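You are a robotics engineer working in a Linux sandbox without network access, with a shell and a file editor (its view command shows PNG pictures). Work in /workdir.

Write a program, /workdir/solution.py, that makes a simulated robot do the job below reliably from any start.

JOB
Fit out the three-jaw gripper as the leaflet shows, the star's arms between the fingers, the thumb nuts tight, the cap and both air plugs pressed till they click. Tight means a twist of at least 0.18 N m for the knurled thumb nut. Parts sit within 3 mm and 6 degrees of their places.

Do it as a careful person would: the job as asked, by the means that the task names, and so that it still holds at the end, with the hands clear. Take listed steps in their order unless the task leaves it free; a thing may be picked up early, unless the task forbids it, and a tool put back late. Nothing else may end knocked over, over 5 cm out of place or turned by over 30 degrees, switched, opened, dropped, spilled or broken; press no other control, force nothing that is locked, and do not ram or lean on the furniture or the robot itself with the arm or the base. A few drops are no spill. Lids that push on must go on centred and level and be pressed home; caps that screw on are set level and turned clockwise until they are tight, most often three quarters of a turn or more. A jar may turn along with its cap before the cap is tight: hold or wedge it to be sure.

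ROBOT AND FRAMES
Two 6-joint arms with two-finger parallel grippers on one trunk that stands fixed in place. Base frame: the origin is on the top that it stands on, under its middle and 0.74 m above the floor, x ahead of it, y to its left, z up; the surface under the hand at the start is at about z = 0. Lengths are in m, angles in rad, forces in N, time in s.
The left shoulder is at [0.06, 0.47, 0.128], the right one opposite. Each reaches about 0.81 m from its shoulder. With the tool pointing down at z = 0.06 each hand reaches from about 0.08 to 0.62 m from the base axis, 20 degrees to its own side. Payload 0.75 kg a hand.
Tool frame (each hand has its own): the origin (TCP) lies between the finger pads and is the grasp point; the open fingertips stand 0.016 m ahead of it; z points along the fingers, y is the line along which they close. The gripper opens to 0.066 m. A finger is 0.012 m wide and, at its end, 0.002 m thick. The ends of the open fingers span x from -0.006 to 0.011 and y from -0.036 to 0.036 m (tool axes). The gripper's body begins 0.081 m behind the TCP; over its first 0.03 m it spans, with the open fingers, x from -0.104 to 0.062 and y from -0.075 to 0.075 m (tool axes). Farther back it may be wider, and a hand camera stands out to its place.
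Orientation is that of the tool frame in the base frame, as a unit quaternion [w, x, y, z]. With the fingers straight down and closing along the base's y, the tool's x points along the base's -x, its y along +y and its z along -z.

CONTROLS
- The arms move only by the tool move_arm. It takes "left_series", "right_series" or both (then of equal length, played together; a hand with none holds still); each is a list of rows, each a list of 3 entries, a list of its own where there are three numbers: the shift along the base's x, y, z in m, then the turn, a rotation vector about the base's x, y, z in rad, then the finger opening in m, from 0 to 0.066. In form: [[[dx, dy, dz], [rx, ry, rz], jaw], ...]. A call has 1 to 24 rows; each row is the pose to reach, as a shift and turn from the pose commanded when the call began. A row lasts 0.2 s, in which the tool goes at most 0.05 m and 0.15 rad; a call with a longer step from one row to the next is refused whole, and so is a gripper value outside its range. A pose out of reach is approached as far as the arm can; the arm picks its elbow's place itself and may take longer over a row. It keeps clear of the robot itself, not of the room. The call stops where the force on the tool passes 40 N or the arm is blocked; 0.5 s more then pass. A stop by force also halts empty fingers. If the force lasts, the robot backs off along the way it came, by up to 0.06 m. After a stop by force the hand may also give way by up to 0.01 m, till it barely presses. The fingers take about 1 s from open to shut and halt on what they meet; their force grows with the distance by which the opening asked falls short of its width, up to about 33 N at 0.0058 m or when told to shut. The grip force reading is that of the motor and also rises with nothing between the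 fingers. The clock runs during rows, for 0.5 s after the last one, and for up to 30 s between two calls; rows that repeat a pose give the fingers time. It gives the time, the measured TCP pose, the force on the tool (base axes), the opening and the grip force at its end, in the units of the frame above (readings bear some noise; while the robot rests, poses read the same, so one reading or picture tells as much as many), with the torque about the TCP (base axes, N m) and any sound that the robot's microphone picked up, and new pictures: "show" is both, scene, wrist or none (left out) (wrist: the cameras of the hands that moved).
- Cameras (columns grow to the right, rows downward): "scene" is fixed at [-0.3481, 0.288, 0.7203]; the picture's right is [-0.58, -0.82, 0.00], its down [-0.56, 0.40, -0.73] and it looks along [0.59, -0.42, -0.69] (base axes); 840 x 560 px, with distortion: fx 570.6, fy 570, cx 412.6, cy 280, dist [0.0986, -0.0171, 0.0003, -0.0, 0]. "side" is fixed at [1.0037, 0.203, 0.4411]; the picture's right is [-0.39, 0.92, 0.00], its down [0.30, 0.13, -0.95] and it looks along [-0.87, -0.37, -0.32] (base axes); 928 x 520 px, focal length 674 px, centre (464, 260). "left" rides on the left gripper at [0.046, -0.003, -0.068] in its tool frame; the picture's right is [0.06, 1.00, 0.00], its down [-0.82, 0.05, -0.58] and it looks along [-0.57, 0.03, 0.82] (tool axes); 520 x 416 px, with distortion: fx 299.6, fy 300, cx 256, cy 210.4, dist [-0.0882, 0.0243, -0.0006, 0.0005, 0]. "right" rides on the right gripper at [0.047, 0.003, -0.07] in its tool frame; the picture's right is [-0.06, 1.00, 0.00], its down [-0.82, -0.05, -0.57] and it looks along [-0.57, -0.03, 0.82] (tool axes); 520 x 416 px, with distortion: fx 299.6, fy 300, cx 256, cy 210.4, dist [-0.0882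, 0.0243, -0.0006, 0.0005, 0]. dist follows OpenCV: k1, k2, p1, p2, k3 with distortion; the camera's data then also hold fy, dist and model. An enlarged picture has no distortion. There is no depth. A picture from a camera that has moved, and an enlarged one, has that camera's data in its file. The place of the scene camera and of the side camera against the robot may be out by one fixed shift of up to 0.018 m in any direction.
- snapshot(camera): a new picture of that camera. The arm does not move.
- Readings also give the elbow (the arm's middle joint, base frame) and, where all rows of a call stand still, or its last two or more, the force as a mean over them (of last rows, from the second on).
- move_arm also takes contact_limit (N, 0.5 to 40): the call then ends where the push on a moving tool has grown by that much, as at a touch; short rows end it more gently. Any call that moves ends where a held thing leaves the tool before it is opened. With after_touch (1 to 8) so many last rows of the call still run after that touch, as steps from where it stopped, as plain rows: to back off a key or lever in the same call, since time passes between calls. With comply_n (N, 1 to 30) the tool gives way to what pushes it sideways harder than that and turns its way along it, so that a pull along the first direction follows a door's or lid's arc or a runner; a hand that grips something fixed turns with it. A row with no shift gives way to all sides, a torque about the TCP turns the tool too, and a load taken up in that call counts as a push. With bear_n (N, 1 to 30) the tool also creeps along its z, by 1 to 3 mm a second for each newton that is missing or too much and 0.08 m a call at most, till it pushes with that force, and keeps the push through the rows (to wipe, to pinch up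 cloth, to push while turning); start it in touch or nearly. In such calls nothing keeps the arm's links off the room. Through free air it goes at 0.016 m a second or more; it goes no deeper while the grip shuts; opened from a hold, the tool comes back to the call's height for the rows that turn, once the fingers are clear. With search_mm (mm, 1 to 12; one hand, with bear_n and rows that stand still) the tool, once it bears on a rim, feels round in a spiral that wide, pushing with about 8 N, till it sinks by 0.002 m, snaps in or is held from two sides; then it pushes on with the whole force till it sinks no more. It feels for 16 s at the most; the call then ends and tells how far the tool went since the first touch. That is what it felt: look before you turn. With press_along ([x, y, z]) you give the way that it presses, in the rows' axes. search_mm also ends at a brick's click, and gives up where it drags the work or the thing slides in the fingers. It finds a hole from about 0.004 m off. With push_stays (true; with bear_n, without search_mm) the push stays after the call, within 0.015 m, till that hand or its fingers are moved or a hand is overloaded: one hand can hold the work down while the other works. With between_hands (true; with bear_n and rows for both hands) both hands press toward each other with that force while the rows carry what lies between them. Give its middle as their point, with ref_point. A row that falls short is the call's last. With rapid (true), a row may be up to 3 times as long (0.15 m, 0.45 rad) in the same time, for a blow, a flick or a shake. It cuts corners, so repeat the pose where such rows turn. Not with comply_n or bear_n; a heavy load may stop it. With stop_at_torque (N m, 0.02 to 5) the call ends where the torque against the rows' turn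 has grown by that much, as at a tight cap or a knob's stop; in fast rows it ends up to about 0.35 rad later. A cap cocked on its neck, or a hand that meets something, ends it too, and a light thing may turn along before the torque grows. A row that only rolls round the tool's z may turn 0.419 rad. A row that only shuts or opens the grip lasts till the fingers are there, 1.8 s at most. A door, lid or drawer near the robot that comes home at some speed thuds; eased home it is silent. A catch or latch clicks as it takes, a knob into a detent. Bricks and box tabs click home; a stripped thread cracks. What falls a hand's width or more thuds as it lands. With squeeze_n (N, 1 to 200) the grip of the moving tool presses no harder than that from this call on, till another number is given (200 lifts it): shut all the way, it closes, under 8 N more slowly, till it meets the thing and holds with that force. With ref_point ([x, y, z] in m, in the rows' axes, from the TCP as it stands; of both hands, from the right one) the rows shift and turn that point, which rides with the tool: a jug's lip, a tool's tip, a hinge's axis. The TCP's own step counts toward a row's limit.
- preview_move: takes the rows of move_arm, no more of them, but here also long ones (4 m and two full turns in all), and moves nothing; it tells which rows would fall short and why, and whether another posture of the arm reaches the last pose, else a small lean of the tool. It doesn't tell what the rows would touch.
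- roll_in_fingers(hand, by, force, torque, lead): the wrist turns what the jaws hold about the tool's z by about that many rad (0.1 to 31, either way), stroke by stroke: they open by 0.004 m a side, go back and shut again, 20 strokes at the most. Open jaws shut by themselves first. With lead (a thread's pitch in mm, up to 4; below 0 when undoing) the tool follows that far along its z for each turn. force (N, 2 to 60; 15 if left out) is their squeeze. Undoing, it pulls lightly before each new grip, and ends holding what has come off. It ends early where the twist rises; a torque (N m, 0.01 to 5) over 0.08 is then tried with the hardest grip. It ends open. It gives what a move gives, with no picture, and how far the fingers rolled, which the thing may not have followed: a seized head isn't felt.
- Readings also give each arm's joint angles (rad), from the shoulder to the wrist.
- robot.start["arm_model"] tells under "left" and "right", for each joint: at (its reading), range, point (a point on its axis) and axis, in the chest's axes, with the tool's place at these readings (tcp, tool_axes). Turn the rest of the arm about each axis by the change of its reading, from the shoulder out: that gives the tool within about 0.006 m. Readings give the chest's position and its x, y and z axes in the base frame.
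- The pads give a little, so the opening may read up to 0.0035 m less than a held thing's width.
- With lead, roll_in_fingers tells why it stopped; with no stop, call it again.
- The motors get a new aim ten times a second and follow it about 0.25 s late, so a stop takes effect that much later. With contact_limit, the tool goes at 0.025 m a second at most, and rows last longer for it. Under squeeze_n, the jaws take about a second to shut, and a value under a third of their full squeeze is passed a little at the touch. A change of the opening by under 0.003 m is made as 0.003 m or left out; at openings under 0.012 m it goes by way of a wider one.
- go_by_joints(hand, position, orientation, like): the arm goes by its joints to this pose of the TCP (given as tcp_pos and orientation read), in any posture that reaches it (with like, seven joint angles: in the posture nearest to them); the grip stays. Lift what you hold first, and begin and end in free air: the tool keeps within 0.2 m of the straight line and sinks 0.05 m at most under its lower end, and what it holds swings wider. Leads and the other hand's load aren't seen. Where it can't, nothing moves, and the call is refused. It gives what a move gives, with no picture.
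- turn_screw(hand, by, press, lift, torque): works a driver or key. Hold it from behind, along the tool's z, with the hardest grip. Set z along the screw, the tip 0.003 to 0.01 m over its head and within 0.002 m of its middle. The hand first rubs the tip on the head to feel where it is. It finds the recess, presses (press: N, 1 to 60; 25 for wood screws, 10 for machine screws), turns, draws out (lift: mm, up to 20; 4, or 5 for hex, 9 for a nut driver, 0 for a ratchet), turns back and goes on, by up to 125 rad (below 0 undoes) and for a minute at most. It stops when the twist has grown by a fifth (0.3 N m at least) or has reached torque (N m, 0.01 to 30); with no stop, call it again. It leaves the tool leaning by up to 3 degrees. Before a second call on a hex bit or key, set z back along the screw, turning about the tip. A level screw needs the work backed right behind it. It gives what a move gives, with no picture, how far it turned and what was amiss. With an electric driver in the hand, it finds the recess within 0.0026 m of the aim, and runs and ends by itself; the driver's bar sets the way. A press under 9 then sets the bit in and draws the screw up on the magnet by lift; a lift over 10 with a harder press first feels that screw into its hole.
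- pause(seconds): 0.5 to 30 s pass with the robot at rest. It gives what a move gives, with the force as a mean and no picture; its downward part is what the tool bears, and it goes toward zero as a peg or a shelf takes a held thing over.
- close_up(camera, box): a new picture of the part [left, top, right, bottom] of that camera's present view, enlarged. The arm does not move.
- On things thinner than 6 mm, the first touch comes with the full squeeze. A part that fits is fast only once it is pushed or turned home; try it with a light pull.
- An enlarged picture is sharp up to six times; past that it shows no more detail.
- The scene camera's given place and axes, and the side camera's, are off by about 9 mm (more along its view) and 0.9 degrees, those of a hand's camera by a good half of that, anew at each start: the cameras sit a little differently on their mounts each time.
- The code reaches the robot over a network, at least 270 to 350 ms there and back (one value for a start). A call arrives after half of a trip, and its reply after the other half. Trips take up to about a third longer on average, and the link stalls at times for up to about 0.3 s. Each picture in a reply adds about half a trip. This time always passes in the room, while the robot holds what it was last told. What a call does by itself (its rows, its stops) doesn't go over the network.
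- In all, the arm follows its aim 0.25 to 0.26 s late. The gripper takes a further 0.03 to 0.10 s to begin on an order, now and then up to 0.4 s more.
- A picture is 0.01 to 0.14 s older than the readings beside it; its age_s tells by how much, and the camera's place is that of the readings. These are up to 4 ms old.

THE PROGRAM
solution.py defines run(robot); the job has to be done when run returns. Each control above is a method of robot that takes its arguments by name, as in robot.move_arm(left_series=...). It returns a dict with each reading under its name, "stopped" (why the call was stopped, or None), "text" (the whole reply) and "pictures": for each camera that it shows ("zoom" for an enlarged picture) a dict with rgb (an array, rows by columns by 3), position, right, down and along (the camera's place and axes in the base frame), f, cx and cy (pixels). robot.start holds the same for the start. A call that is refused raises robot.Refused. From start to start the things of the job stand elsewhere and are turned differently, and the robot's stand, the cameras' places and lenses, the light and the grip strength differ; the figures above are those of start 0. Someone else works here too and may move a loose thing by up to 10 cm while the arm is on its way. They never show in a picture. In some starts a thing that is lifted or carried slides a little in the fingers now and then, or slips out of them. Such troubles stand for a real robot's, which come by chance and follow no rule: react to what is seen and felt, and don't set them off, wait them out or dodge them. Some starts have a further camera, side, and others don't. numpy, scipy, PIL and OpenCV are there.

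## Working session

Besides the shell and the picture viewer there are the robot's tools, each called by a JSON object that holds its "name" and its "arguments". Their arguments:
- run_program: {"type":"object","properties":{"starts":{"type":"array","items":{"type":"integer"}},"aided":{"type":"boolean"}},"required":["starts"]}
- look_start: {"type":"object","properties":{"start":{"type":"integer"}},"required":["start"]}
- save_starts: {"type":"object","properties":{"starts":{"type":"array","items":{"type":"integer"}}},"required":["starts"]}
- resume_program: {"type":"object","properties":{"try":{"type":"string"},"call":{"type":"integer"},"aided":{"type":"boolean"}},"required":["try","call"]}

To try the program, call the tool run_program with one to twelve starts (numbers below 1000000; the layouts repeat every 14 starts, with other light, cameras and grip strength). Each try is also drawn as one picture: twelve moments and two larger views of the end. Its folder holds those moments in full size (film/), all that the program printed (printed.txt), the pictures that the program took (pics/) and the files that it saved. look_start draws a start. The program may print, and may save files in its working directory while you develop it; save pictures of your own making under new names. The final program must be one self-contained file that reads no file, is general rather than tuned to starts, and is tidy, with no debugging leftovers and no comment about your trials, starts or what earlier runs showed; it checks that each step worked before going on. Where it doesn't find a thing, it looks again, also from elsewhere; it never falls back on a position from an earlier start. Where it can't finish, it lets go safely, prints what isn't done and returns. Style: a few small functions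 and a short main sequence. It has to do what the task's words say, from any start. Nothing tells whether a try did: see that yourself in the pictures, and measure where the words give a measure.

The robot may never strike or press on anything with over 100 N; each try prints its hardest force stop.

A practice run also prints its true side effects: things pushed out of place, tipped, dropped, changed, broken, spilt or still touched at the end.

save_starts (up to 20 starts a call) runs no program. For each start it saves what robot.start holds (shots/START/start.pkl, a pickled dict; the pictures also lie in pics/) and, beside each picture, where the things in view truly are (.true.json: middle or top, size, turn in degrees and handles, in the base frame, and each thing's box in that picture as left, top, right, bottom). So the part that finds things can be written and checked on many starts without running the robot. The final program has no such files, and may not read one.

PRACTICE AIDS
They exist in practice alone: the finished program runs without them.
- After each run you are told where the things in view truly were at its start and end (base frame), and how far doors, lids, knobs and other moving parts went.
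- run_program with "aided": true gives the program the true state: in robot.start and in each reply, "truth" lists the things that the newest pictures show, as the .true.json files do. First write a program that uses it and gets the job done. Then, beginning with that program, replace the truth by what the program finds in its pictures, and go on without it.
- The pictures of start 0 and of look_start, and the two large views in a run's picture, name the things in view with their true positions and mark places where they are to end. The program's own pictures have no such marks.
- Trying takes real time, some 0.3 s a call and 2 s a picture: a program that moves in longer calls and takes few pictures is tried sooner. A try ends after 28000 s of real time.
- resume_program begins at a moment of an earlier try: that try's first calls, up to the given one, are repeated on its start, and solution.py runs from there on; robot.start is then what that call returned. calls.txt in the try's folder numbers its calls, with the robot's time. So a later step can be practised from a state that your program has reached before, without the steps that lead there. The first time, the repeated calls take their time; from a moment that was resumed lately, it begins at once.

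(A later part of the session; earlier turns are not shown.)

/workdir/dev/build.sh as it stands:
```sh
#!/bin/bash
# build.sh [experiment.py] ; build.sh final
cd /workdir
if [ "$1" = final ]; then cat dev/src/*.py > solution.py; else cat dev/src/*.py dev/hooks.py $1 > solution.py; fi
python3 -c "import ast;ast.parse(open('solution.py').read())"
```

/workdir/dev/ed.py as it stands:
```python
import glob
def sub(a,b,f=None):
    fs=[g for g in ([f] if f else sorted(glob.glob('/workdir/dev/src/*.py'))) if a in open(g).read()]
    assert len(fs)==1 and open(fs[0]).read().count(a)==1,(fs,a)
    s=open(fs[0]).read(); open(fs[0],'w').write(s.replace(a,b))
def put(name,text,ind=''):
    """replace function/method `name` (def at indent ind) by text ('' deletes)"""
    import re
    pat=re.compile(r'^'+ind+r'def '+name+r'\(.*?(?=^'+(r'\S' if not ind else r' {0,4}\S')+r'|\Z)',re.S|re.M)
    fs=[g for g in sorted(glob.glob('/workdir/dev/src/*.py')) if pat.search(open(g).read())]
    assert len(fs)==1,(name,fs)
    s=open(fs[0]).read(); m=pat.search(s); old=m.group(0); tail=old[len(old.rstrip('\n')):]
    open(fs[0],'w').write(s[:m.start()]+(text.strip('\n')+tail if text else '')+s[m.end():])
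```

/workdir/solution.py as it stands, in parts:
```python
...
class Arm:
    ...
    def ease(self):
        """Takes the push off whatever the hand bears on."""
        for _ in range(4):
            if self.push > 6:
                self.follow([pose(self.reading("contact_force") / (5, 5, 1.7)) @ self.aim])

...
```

```bash
cd /workdir; sed -E 's/ +/ /g' runs/036_start210/out.txt | awk '($1>=250 && $1<=293) || ($1>=330 && $1<=358)' | grep -v " at \[" | cut -c1-140; echo; grep -h "heard: snap" runs/03[0-4]*/out.txt | grep -o "gap [0-9]*" | sort | uniq -c
```

```text
250 . l 1 t445 [ 71.4 -18.2 103.8] [ 9.8 -3.2] F [ 0.1 -1.1 2.9] tz0.03 w161 gap 14.1 
251 . l 1 t446 [ 71.9 -18.4 101.5] [ 9.8 -3.4] F [ 0.4 -5.7 5.4] tz0.06 w161 gap 14.1 
252 . l 1 t447 [ 72.1 -18.5 100.2] [ 9.9 -3.3] F [-1.7 3.6 0.1] tz0.02 w162 gap 14.1 
253 . l 1 t448 [ 72.2 -18.4 97.6] [ 9.7 -3.3] F [-0.5 0.7 3.5] tz-0.02 w162 gap 14.1 
254 . l 1 t449 [ 72.2 -18.4 93.7] [ 9.4 -3.1] F [-0.8 2.2 3.4] tz0.01 w161 gap 14.1 
255 . l 1 t450 [ 72.2 -18.7 93.2] [ 9.5 -3.1] F [ 0.8 -2.9 8.8] tz0.02 w161 gap 14.1 
255 LOWER plug True
256 . l 1 t451 [ 72.2 -18.7 93.1] [ 9.4 -3.1] F [ 0.2 -6.4 16.8] tz0.00 w161 gap 14.1 
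257 . l 1 t452 [ 72.2 -18.8 93.1] [ 9.7 -3.2] F [-0.2 -4. 17.3] tz-0.01 w161 gap 14.1 
258 . l 1 t453 [ 72.2 -18.9 93. ] [ 9.9 -3.2] F [ 0.5 -3.1 19.2] tz-0.02 w161 gap 14.1 
259 . l 1 t454 [ 72.4 -18.9 92.7] [10.1 -3.4] F [-1.1 -1.6 20.5] tz0.03 w161 gap 14.1 
260 . l 1 t455 [ 72.9 -19.2 92.1] [10.2 -3.5] F [-0.5 -1. 22.1] tz0.07 w161 gap 14.1 
261 . l 1 t456 [ 73.2 -19.3 91.7] [10.4 -3.4] F [-1.3 1.6 21.4] tz0.02 w161 gap 14.3 
262 . l 1 t457 [ 74. -19.2 90.6] [10.6 -3.6] F [-0.3 -1.3 21.7] tz0.00 w161 gap 14.1 
263 . l 1 t458 [ 74.1 -19.3 90.3] [10.9 -3.8] F [-0.6 -1.6 24.1] tz0.01 w161 gap 14.1 
264 . l 1 t459 [ 74. -19.2 90.2] [11. -3.8] F [-0.8 0.6 26. ] tz0.08 w161 gap 14.1 
265 . l 1 t460 [ 74. -19.2 90.2] [11.1 -3.8] F [-0.1 1.8 27. ] tz0.05 w161 gap 14.1 
266 . l 1 t461 [ 74. -19.2 90.2] [11.2 -4. ] F [-1.1 3.7 29.9] tz0.04 w161 gap 14.1 
267 . l 1 t462 [ 74. -19.2 90.2] [11.4 -3.9] F [-2.6 3.9 31.9] tz0.07 w161 gap 14.1 
268 . l 1 t464 [ 74. -19.2 90.2] [11.5 -4.2] F [-2.7 5.5 33.2] tz0.04 w161 gap 14.1 
269 . l 1 t464 [ 74. -19. 90.4] [11. -3.8] F [-2.8 13.5 7.4] tz0.00 w161 gap 14.1 
270 . l 1 t466 [ 74. -19. 90.4] [11. -3.8] F [ 3. -13.5 14.8] tz-0.03 w161 gap 14.1 
271 . l 1 t466 [ 73.3 -18.6 90.7] [10.3 -3.3] F [-2.4 11.9 -2.2] tz0.00 w161 gap 14.1 
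272 . l 1 t468 [ 73.2 -18.7 90.8] [10.2 -3.2] F [ 0. 1.7 -0.9] tz-0.01 w161 gap 32.1 
273 . l 8 t471 [ 71. -17.5 136.6] [ 9.8 -3.1] F [-2.4 9.9 -5.9] tz0.03 w161 gap 32.1 
274 SIGHT plug 0.69 0.91 [-0.3 0.3 0. ] [-0. 0. 0.]
275 . l 24 t477 [-25. 105. 221.6] [7.2 0.1] F [ 3.5 -12.5 3.6] tz-0.06 w102 gap 32.1 
276 . l 24 t483 [-135.9 267.9 224.4] [2.2 2.3] F [ 4.8 -7.1 3.9] tz-0.03 w28 gap 32.1 
277 . l 14 t486 [-207.3 364.7 224.4] [-0.2 0.1] F [ 7.6 -4.2 3.8] tz-0.04 w-1 gap 32.1 
279 . r 24 t492 [ 89.3 -25.9 221.5] [-0. -0.3] F [-3.5 -9.8 -5.5] tz0.03 w36 gap 37.0 
280 . r 6 t495 [ 76.9 -16.4 153. ] [ 0. -0.2] F [1.3 0.6 4.6] tz0.05 w37 gap 37.0 
281 . r 0 t496 [ 77. -16.9 152. ] [ 0. -0.3] F [-1.6 -2.4 1. ] tz0.02 w37 gap 37.0 
282 trim [0.58] [-0.1 -0.3 -0.3] [ 0.2 -0.3 -0.1]
283 . r 1 t498 [ 76.6 -17.8 150. ] [ 0.5 -0.5] F [-1.6 -3. 0.3] tz0.00 w37 gap 0.0 
284 . r 2 t499 [ 76.3 -16.3 137.7] [0.1 0.3] F [-0.3 1.1 3.2] tz-0.02 w37 gap 0.0 
285 . r 4 t501 [ 76.6 -17. 115.8] [-0.2 -0. ] F [0.4 1.9 3.4] tz0.00 w36 gap 0.0 
286 . r 1 t502 [ 76.5 -16.6 111.8] [-0.2 -0.2] F [0.3 1.8 3.4] tz-0.02 w36 gap 0.0 
287 . r 1 t503 [ 76.4 -15.9 110. ] [-0.2 -0.2] F [0.7 1.7 5.5] tz-0.01 w36 gap 0.0 
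288 . r 1 t504 [ 76.3 -15.6 109.7] [-0.2 0.1] F [ 1.4 2.9 16.4] tz0.01 w36 gap 0.0 
289 . r 1 t505 [ 76.1 -15.5 109.6] [-0.4 0.2] F [ 1. 2.5 19.8] tz0.08 w36 gap 0.0 
290 . r 1 t506 [ 76. -15.2 109.5] [-0.4 0.3] F [-1.5 -0.3 20.7] tz0.06 w36 gap 0.0 
291 . r 1 t507 [ 75.9 -15.7 108.8] [-0.5 0.5] F [-1.9 -1.8 24.5] tz0.02 w36 gap 0.0 heard: snap
292 . r 1 t508 [ 77.6 -18.8 108.8] [-0. -0.6] F [-3.4 -9.7 -2.1] tz-0.01 w36 gap 0.0 
293 . r 1 t509 [ 77.8 -19. 109.2] [ 0. -0.7] F [-3.4 -8. -2.3] tz-0.02 w36 gap 18.1 
330 . l 1 t577 [ 71.3 17.8 115.8] [9.2 4.9] F [-0.6 1.2 1.5] tz0.02 w118 gap 14.3 
331 . l 1 t578 [ 71.4 17.8 115.5] [9.2 4.9] F [ 1. -3.2 3.6] tz0.03 w118 gap 14.3 
332 . l 1 t579 [ 70.7 18.2 111.8] [8.6 5.2] F [-4.2 18.2 -3.7] tz-0.02 w118 gap 14.3 
333 . l 1 t580 [ 71.6 17.3 111.2] [8.8 5. ] F [-0.2 0.8 7. ] tz0.06 w118 gap 14.3 
334 . l 1 t581 [ 71.6 17.2 106.9] [8.7 5. ] F [ 0.7 -5.4 4. ] tz0.04 w118 gap 14.3 
335 . l 1 t582 [ 71.6 17.6 101. ] [8.8 4.9] F [ 1.6 -6.3 4.5] tz0.03 w118 gap 14.3 
336 . l 1 t583 [71.7 17.4 98.1] [8.8 4.9] F [ 1.3 -8.2 7.6] tz0.03 w118 gap 14.3 
337 . l 1 t584 [71.8 17.4 98. ] [9. 5.1] F [ 2.2 -11.3 14.7] tz0.06 w117 gap 14.3 
337 LOWER plug True
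338 . l 1 t585 [71.7 17.3 98. ] [9. 4.9] F [ 0.4 -2.3 13.7] tz0.09 w118 gap 14.3 
339 . l 1 t586 [71.7 17.3 98. ] [9.2 4.9] F [ 0.1 -5.6 17.9] tz0.07 w118 gap 14.3 
340 . l 1 t587 [71.7 17.3 97.9] [9.3 4.9] F [-0.3 -4.2 18.4] tz0.08 w118 gap 14.3 
341 . l 1 t588 [71.7 17.2 97.9] [9.5 4.9] F [-1.3 -2.5 20.6] tz0.07 w117 gap 14.3 
342 . l 1 t589 [71.7 17.2 97.8] [9.5 4.9] F [-2.8 5.2 19.2] tz0.11 w117 gap 14.3 
343 . l 1 t590 [71.8 17.2 97.7] [9.6 4.9] F [-2.5 1.9 23.4] tz0.13 w117 gap 14.3 
344 . l 1 t592 [71.8 17.3 97.6] [9.9 4.7] F [-2.2 0.9 24.2] tz0.09 w117 gap 14.3 
345 . l 1 t592 [71.7 17.4 96.9] [10.1 4.7] F [-1.4 3.4 23.8] tz0.13 w117 gap 14.3 
346 . l 1 t594 [72.2 17.6 95.8] [10.2 4.7] F [-1.3 3.2 25.6] tz0.15 w117 gap 14.3 
347 . l 1 t595 [72.7 18.2 94. ] [10.5 4.7] F [-1.8 1.1 25.3] tz0.11 w117 gap 14.3 
348 . l 1 t596 [73. 18.3 92.8] [10.5 4.7] F [-2.6 3.8 25.1] tz0.12 w117 gap 14.3 
349 . l 1 t597 [73.2 18.3 92.1] [10.6 4.6] F [-2.2 3.9 29. ] tz0.12 w117 gap 14.3 
350 . l 1 t598 [73.1 18.3 92. ] [10.9 4.4] F [-1.2 1.3 30.9] tz0.19 w117 gap 14.3 
351 . l 1 t599 [73.1 18.3 92. ] [11. 4.5] F [-2.8 3.1 33.5] tz0.13 w117 gap 14.3 
352 . l 1 t600 [73.2 18.3 92.1] [10.6 4.6] F [-3.2 14.2 7.6] tz-0.04 w117 gap 14.3 
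353 . l 1 t601 [73.2 18.3 92.1] [10.6 4.6] F [ 2.8 -7.8 10.7] tz-0.04 w117 gap 14.3 
354 . l 1 t602 [72.4 18.7 92.3] [10. 4.8] F [-0.7 9.9 -2.5] tz0.01 w117 gap 14.3 
355 . l 1 t604 [72.6 18.6 92.4] [10. 4.9] F [-0.5 2.8 -1.1] tz-0.06 w117 gap 32.1 heard: snap
356 . l 8 t606 [ 69.5 19. 134.9] [9. 5.1] F [-2.1 8.3 -5.7] tz0.01 w118 gap 32.1 
357 SIGHT plug 0.68 0.91 [-0.6 0.3 0.7] [-0.1 0.4 -0. ]
358 . l 1 t608 [ 69.9 18.6 137.5] [9.2 5. ] F [-1.6 8.9 -4.9] tz-0.04 w118 gap 50.2 

      3 gap 0
      1 gap 13
     49 gap 14
     19 gap 16
      8 gap 17
      1 gap 31
```

```bash
cd /workdir/dev; cat > p_tmp.py <<'EOF'
from ed import *
sub('/ (5, 5, 1.7))', '/ (12, 12, 1.7))')
EOF
python3 p_tmp.py; printf '\n\nSTEPS[3:9]=[]\n' > e39.py; cd ..; dev/build.sh dev/e39.py; grep -n "12, 12, 1.7" solution.py
```

```text
684:                self.follow([pose(self.reading("contact_force") / (12, 12, 1.7)) @ self.aim])
```

{"name": "run_program", "arguments": {"starts": [203,210,38,48,211,206]}}

```text
start 203: the program ran to its end; ended at 521 s after 271 calls; force stops 0; side effects: none; picture: runs/037_start203/film.png
truly, at the start (base frame, m): green spring middle [0.341, 0.294, 0.009], turned 7.0 degrees; pusher star middle [0.011, -0.196, 0.006], turned 101.0 degrees; gripper finger middle [0.188, -0.199, 0.015], turned 180.0 degrees; gripper finger middle [0.19, -0.156, 0.015], turned -177.0 degrees; gripper finger middle [0.284, -0.316, 0.015], turned -160.0 degrees; red cap middle [0.317, 0.206, 0.019], turned -170.0 degrees; knurled thumb nut middle [0.272, 0.142, 0.027], turned -170.0 degrees; knurled thumb nut middle [0.265, 0.185, 0.027], turned 53.0 degrees; knurled thumb nut middle [0.252, 0.25, 0.027], turned -170.0 degrees; blue air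 plug middle [0.145, 0.157, 0.027], turned -170.0 degrees; blue air plug middle [0.136, 0.206, 0.027], turned -170.0 degrees; parts board middle [0.29, 0.201, 0.01], turned 100.0 degrees; plug holder middle [0.141, 0.181, 0.013], turned 100.0 degrees
truly, at the end (base frame, m): green spring middle [0.134, -0.009, 0.092], turned -124.0 degrees; pusher star middle [0.144, -0.01, 0.107], turned 90.0 degrees; gripper finger middle [0.188, -0.199, 0.015], turned 180.0 degrees; gripper finger middle [0.19, -0.156, 0.015], turned -177.0 degrees; gripper finger middle [0.284, -0.316, 0.015], turned -160.0 degrees; red cap middle [0.135, -0.01, 0.121], turned 165.0 degrees; knurled thumb nut middle [0.272, 0.142, 0.027], turned -170.0 degrees; knurled thumb nut middle [0.265, 0.185, 0.027], turned 53.0 degrees; knurled thumb nut middle [0.252, 0.25, 0.027], turned -170.0 degrees; blue air plug middle [0.211, 0.01, 0.076], turned -91.0 degrees; blue air plug middle [0.211, -0.03, 0.076], turned -141.0 degrees; parts board middle [0.29, 0.201, 0.01], turned 100.0 degrees; plug holder middle [0.14, 0.182, 0.013], turned 99.0 degrees

start 210: the program ran to its end; ended at 577 s after 311 calls; force stops 0; side effects: none; picture: runs/037_start210/film.png
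truly, at the start (base frame, m): green spring middle [0.323, -0.043, 0.009], turned 29.0 degrees; pusher star middle [-0.08, -0.138, 0.006], turned 93.0 degrees; gripper finger middle [0.239, -0.225, 0.015], turned 115.0 degrees; gripper finger middle [0.067, -0.192, 0.015], turned 172.0 degrees; gripper finger middle [0.015, -0.294, 0.015], turned 179.0 degrees; red cap middle [0.405, 0.039, 0.019], turned 114.0 degrees; knurled thumb nut middle [0.332, 0.067, 0.027], turned 114.0 degrees; knurled thumb nut middle [0.382, 0.09, 0.027], turned 114.0 degrees; knurled thumb nut middle [0.432, 0.113, 0.027], turned 114.0 degrees; blue air plug middle [0.095, 0.187, 0.027], turned 136.0 degrees; blue air plug middle [0.129, 0.223, 0.027], turned 136.0 degrees; parts board middle [0.394, 0.065, 0.01], turned 24.0 degrees; plug holder middle [0.112, 0.205, 0.013], turned 46.0 degrees; leaflet middle [-0.122, 0.173, 0.133], turned 44.0 degrees
truly, at the end (base frame, m): green spring middle [0.159, -0.034, 0.092], turned 103.0 degrees; pusher star middle [0.165, -0.038, 0.107], turned 44.0 degrees; gripper finger middle [0.239, -0.225, 0.015], turned 115.0 degrees; gripper finger middle [0.067, -0.192, 0.015], turned 172.0 degrees; gripper finger middle [0.015, -0.294, 0.015], turned 179.0 degrees; red cap middle [0.159, -0.032, 0.121], turned 150.0 degrees; knurled thumb nut middle [0.331, 0.069, 0.027], turned 114.0 degrees; knurled thumb nut middle [0.381, 0.092, 0.027], turned 114.0 degrees; knurled thumb nut middle [0.431, 0.114, 0.027], turned 114.0 degrees; blue air plug middle [0.199, -0.1, 0.076], turned -53.0 degrees; blue air plug middle [0.227, -0.071, 0.076], turned 13.0 degrees; plug holder middle [0.112, 0.207, 0.013], turned 46.0 degrees; parts board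 middle [0.393, 0.066, 0.01], turned 24.0 degrees

start 38: the program ran to its end; ended at 611 s after 316 calls; force stops 0; side effects: none; picture: runs/037_start38/film.png
truly, at the start (base frame, m): green spring middle [-0.003, 0.105, 0.009], turned -102.0 degrees; pusher star middle [0.014, -0.301, 0.006], turned -24.0 degrees; gripper finger middle [0.21, -0.186, 0.015], turned -155.0 degrees; gripper finger middle [0.158, -0.276, 0.015], turned -180.0 degrees; gripper finger middle [0.247, -0.359, 0.015], turned -132.0 degrees; red cap middle [0.204, 0.129, 0.019], turned -176.0 degrees; knurled thumb nut middle [0.152, 0.071, 0.027], turned -176.0 degrees; knurled thumb nut middle [0.13, 0.131, 0.027], turned 160.0 degrees; knurled thumb nut middle [0.145, 0.18, 0.027], turned -176.0 degrees; blue air plug middle [0.067, 0.132, 0.027], turned 171.0 degrees; blue air plug middle [0.074, 0.181, 0.027], turned 171.0 degrees; parts board middle [0.176, 0.127, 0.01], turned 94.0 degrees; plug holder middle [0.07, 0.157, 0.013], turned 81.0 degrees
truly, at the end (base frame, m): green spring middle [0.134, -0.059, 0.092], turned -51.0 degrees; pusher star middle [0.131, -0.068, 0.107], turned -30.0 degrees; gripper finger middle [0.21, -0.186, 0.015], turned -155.0 degrees; gripper finger middle [0.158, -0.276, 0.015], turned -180.0 degrees; gripper finger middle [0.247, -0.359, 0.015], turned -132.0 degrees; red cap middle [0.135, -0.06, 0.121], turned -139.0 degrees; knurled thumb nut middle [0.152, 0.071, 0.027], turned -176.0 degrees; knurled thumb nut middle [0.13, 0.131, 0.027], turned 160.0 degrees; knurled thumb nut middle [0.145, 0.18, 0.027], turned -176.0 degrees; blue air plug middle [0.211, -0.08, 0.076], turned -156.0 degrees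; blue air plug middle [0.211, -0.04, 0.076], turned -114.0 degrees; parts board middle [0.176, 0.127, 0.01], turned 94.0 degrees; plug holder middle [0.071, 0.159, 0.013], turned 82.0 degrees

start 48: the program ran to its end; ended at 541 s after 269 calls; force stops 0; side effects: none; picture: runs/037_start48/film.png
truly, at the start (base frame, m): green spring middle [0.054, 0.13, 0.009], turned 72.0 degrees; pusher star middle [-0.001, -0.152, 0.006], turned 92.0 degrees; gripper finger middle [0.206, -0.155, 0.015], turned -179.0 degrees; gripper finger middle [0.237, -0.209, 0.015], turned -162.0 degrees; gripper finger middle [0.22, -0.312, 0.015], turned 162.0 degrees; red cap middle [0.325, 0.132, 0.019], turned -156.0 degrees; knurled thumb nut middle [0.287, 0.034, 0.027], turned -47.0 degrees; knurled thumb nut middle [0.274, 0.109, 0.027], turned -156.0 degrees; knurled thumb nut middle [0.251, 0.159, 0.027], turned -156.0 degrees; blue air plug middle [0.144, 0.238, 0.027], turned 173.0 degrees; blue air plug middle [0.151, 0.288, 0.027], turned 173.0 degrees; parts board middle [0.299, 0.121, 0.01], turned 114.0 degrees; plug holder middle [0.147, 0.263, 0.013], turned 83.0 degrees
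truly, at the end (base frame, m): green spring middle [0.135, -0.008, 0.092], turned 16.0 degrees; pusher star middle [0.144, -0.01, 0.107], turned 90.0 degrees; gripper finger middle [0.206, -0.155, 0.015], turned -179.0 degrees; gripper finger middle [0.237, -0.209, 0.015], turned -162.0 degrees; gripper finger middle [0.22, -0.312, 0.015], turned 162.0 degrees; red cap middle [0.135, -0.01, 0.121], turned 128.0 degrees; knurled thumb nut middle [0.287, 0.035, 0.027], turned -46.0 degrees; knurled thumb nut middle [0.273, 0.11, 0.027], turned -155.0 degrees; knurled thumb nut middle [0.25, 0.16, 0.027], turned -155.0 degrees; blue air plug middle [0.211, -0.03, 0.076], turned -159.0 degrees; blue air plug middle [0.211, 0.01, 0.076], turned -132.0 degrees; plug holder middle [0.147, 0.264, 0.013], turned 83.0 degrees; parts board middle [0.299, 0.122, 0.01], turned 115.0 degrees

start 211: the program ran to its end; ended at 627 s after 350 calls; force stops 0; side effects: none; picture: runs/037_start211/film.png
truly, at the start (base frame, m): green spring middle [0.26, 0.273, 0.009], turned 1.0 degrees; pusher star middle [-0.094, -0.088, 0.006], turned 104.0 degrees; gripper finger middle [0.218, -0.185, 0.015], turned 139.0 degrees; gripper finger middle [0.06, -0.207, 0.015], turned -30.0 degrees; gripper finger middle [0.114, -0.306, 0.015], turned 169.0 degrees; red cap middle [0.426, -0.002, 0.019], turned 32.0 degrees; knurled thumb nut middle [0.347, 0.05, 0.027], turned 98.0 degrees; knurled thumb nut middle [0.401, 0.057, 0.027], turned 98.0 degrees; knurled thumb nut middle [0.456, 0.065, 0.027], turned 98.0 degrees; blue air plug middle [0.107, 0.136, 0.027], turned 163.0 degrees; blue air plug middle [0.122, 0.184, 0.027], turned 163.0 degrees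; parts board middle [0.405, 0.03, 0.01], turned 8.0 degrees; plug holder middle [0.115, 0.16, 0.013], turned 73.0 degrees
truly, at the end (base frame, m): green spring middle [0.159, -0.031, 0.092], turned -25.0 degrees; pusher star middle [0.165, -0.038, 0.107], turned 45.0 degrees; gripper finger middle [0.218, -0.185, 0.015], turned 139.0 degrees; gripper finger middle [0.06, -0.207, 0.015], turned -30.0 degrees; gripper finger middle [0.114, -0.306, 0.015], turned 169.0 degrees; red cap middle [0.159, -0.032, 0.121], turned 6.0 degrees; knurled thumb nut middle [0.347, 0.05, 0.027], turned 98.0 degrees; knurled thumb nut middle [0.401, 0.057, 0.027], turned 98.0 degrees; knurled thumb nut middle [0.456, 0.065, 0.027], turned 98.0 degrees; blue air plug middle [0.199, -0.1, 0.076], turned 168.0 degrees; blue air plug middle [0.227, -0.071, 0.076], turned -178.0 degrees; plug holder middle [0.114, 0.161, 0.013], turned 73.0 degrees; parts board middle [0.405, 0.03, 0.01], turned 8.0 degrees

start 206: the program ran to its end; ended at 594 s after 307 calls; force stops 0; side effects: none; picture: runs/037_start206/film.png
truly, at the start (base frame, m): green spring middle [-0.003, 0.105, 0.009], turned -102.0 degrees; pusher star middle [0.014, -0.301, 0.006], turned -24.0 degrees; gripper finger middle [0.21, -0.186, 0.015], turned -155.0 degrees; gripper finger middle [0.158, -0.276, 0.015], turned -180.0 degrees; gripper finger middle [0.247, -0.359, 0.015], turned -132.0 degrees; red cap middle [0.204, 0.129, 0.019], turned -176.0 degrees; knurled thumb nut middle [0.152, 0.071, 0.027], turned -176.0 degrees; knurled thumb nut middle [0.13, 0.131, 0.027], turned 160.0 degrees; knurled thumb nut middle [0.145, 0.18, 0.027], turned -176.0 degrees; blue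 air plug middle [0.067, 0.132, 0.027], turned 171.0 degrees; blue air plug middle [0.074, 0.181, 0.027], turned 171.0 degrees; parts board middle [0.176, 0.127, 0.01], turned 94.0 degrees; plug holder middle [0.07, 0.157, 0.013], turned 81.0 degrees
truly, at the end (base frame, m): green spring middle [0.134, -0.061, 0.092], turned -133.0 degrees; pusher star middle [0.13, -0.068, 0.107], turned -31.0 degrees; gripper finger middle [0.21, -0.186, 0.015], turned -155.0 degrees; gripper finger middle [0.158, -0.276, 0.015], turned -180.0 degrees; gripper finger middle [0.247, -0.359, 0.015], turned -132.0 degrees; red cap middle [0.135, -0.06, 0.121], turned -115.0 degrees; knurled thumb nut middle [0.152, 0.071, 0.027], turned -176.0 degrees; knurled thumb nut middle [0.13, 0.131, 0.027], turned 160.0 degrees; knurled thumb nut middle [0.145, 0.18, 0.027], turned -176.0 degrees; blue air plug middle [0.211, -0.04, 0.076], turned -99.0 degrees; blue air plug middle [0.211, -0.08, 0.076], turned -155.0 degrees; parts board middle [0.176, 0.127, 0.01], turned 94.0 degrees; plug holder middle [0.071, 0.158, 0.013], turned 81.0 degrees
```

```bash
cd /workdir; grep -c "heard: pop" runs/037*/out.txt; for d in runs/037_start*; do grep -A3 "heard: snap" $d/out.txt | grep -E "^[0-9]+ +\. " | sed -E 's/.*(F \[[^]]*\]).*(gap [0-9]+).*/\1 \2/; s/ +/ /g' | tr '\n' ';' | cut -c1-400; echo; done; cp -r dev/src dev/src_v9; dev/build.sh final; cp solution.py dev/final_v9.py; diff dev/final_v8.py solution.py; awk 'length>110' solution.py | wc -l
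```

```text
runs/037_start203/out.txt:0
runs/037_start206/out.txt:0
runs/037_start210/out.txt:0
runs/037_start211/out.txt:0
runs/037_start38/out.txt:0
runs/037_start48/out.txt:0
F [ 1.3 -3.5 14.8] gap 17;F [-0.9 12.1 -9.1] gap 17;F [-1.9 8.9 -3.3] gap 35;F [ 0. 0.2 -6. ] gap 35;F [-0.3 3.1 20.5] gap 14;F [-4.8 12.3 1.8] gap 14;F [-5.2 13.9 -1.9] gap 32;F [-0.7 3.2 -5. ] gap 32;F [ 0.5 0. 25.4] gap 14;F [-2. 5.7 3.2] gap 14;F [-0.8 2.2 1.9] gap 32;F [ 0.4 -0.7 -5.7] gap 32;

F [ 0.7 -1.6 14.7] gap 17;F [-2.6 15.5 -3.6] gap 16;F [-3.1 17.2 -4.3] gap 34;F [-2.3 19.5 -7.8] gap 34;F [-0.8 4.2 23. ] gap 14;F [-2.4 15.8 4.2] gap 14;F [-0.9 1. 6.5] gap 31;F [-2.6 8.6 -4.5] gap 32;F [-2. 11.2 26.7] gap 14;F [-2.8 13.5 6.5] gap 14;F [0.6 1. 7. ] gap 14;F [-2.3 8.8 -2.8] gap 14;

F [ 1.3 -6.7 12.9] gap 16;F [-1.9 11.1 -3.2] gap 16;F [-0.5 0. 24.4] gap 14;F [-2.6 14.5 4.3] gap 14;F [ 0.4 1. -0.1] gap 32;F [-4.4 20.4 -5.4] gap 32;F [-0.1 -1.4 22.7] gap 0;F [ -3.2 -10.2 -0.8] gap 0;F [-3.1 -6. 0.4] gap 18;F [-0.3 -0.5 -5.1] gap 18;

F [-0.3 -5.8 16.8] gap 16;F [-1. 2.8 -4.5] gap 16;F [-1.4 6.3 -1. ] gap 34;F [-1.1 2.3 -6.1] gap 34;F [-1.8 2.5 22.8] gap 14;F [-4.4 16. 4.7] gap 14;F [-0.6 10.7 6.4] gap 31;F [-3.1 15.5 -5. ] gap 32;F [-1.7 4.5 23. ] gap 14;F [-4.1 14.5 4.3] gap 14;F [-3.6 7.6 1.3] gap 31;F [-2.2 4.3 -4.4] gap 32;

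F [ 1.8 -10.3 12.2] gap 16;F [-2.1 15. -8.6] gap 16;F [-1.7 5.1 22.9] gap 14;F [-4. 16.8 4.3] gap 14;F [-4.6 13.8 -0.3] gap 31;F [-1.8 7. -5.2] gap 32;F [ 0. 1.6 28.3] gap 14;F [-4.4 13.4 6.1] gap 14;F [-3.5 11.6 1.9] gap 14;F [-1.4 7.5 2.3] gap 32;

F [ 1.2 -7.4 14.3] gap 17;F [-1.4 9.8 -6.9] gap 17;F [-1.4 5.3 -2.4] gap 35;F [ 0.3 2.3 -5.4] gap 35;F [-0.9 1.4 23.1] gap 14;F [-5.2 12.5 3. ] gap 14;F [-3.1 10.3 0.7] gap 32;F [-1.1 4.8 -5.3] gap 32;F [-0.8 3.9 25.5] gap 14;F [-2.1 7.9 4.6] gap 14;F [-1.1 4.2 5.7] gap 32;F [ 0. 0.2 -4.9] gap 32;

552a553
>             self.clicked &= not re.search("heard:.*pop", reply["text"])     # the part has left its catch
683c684
<                 self.follow([pose(self.reading("contact_force") / (5, 5, 1.7)) @ self.aim])
---
>                 self.follow([pose(self.reading("contact_force") / (12, 12, 1.7)) @ self.aim])
0
```

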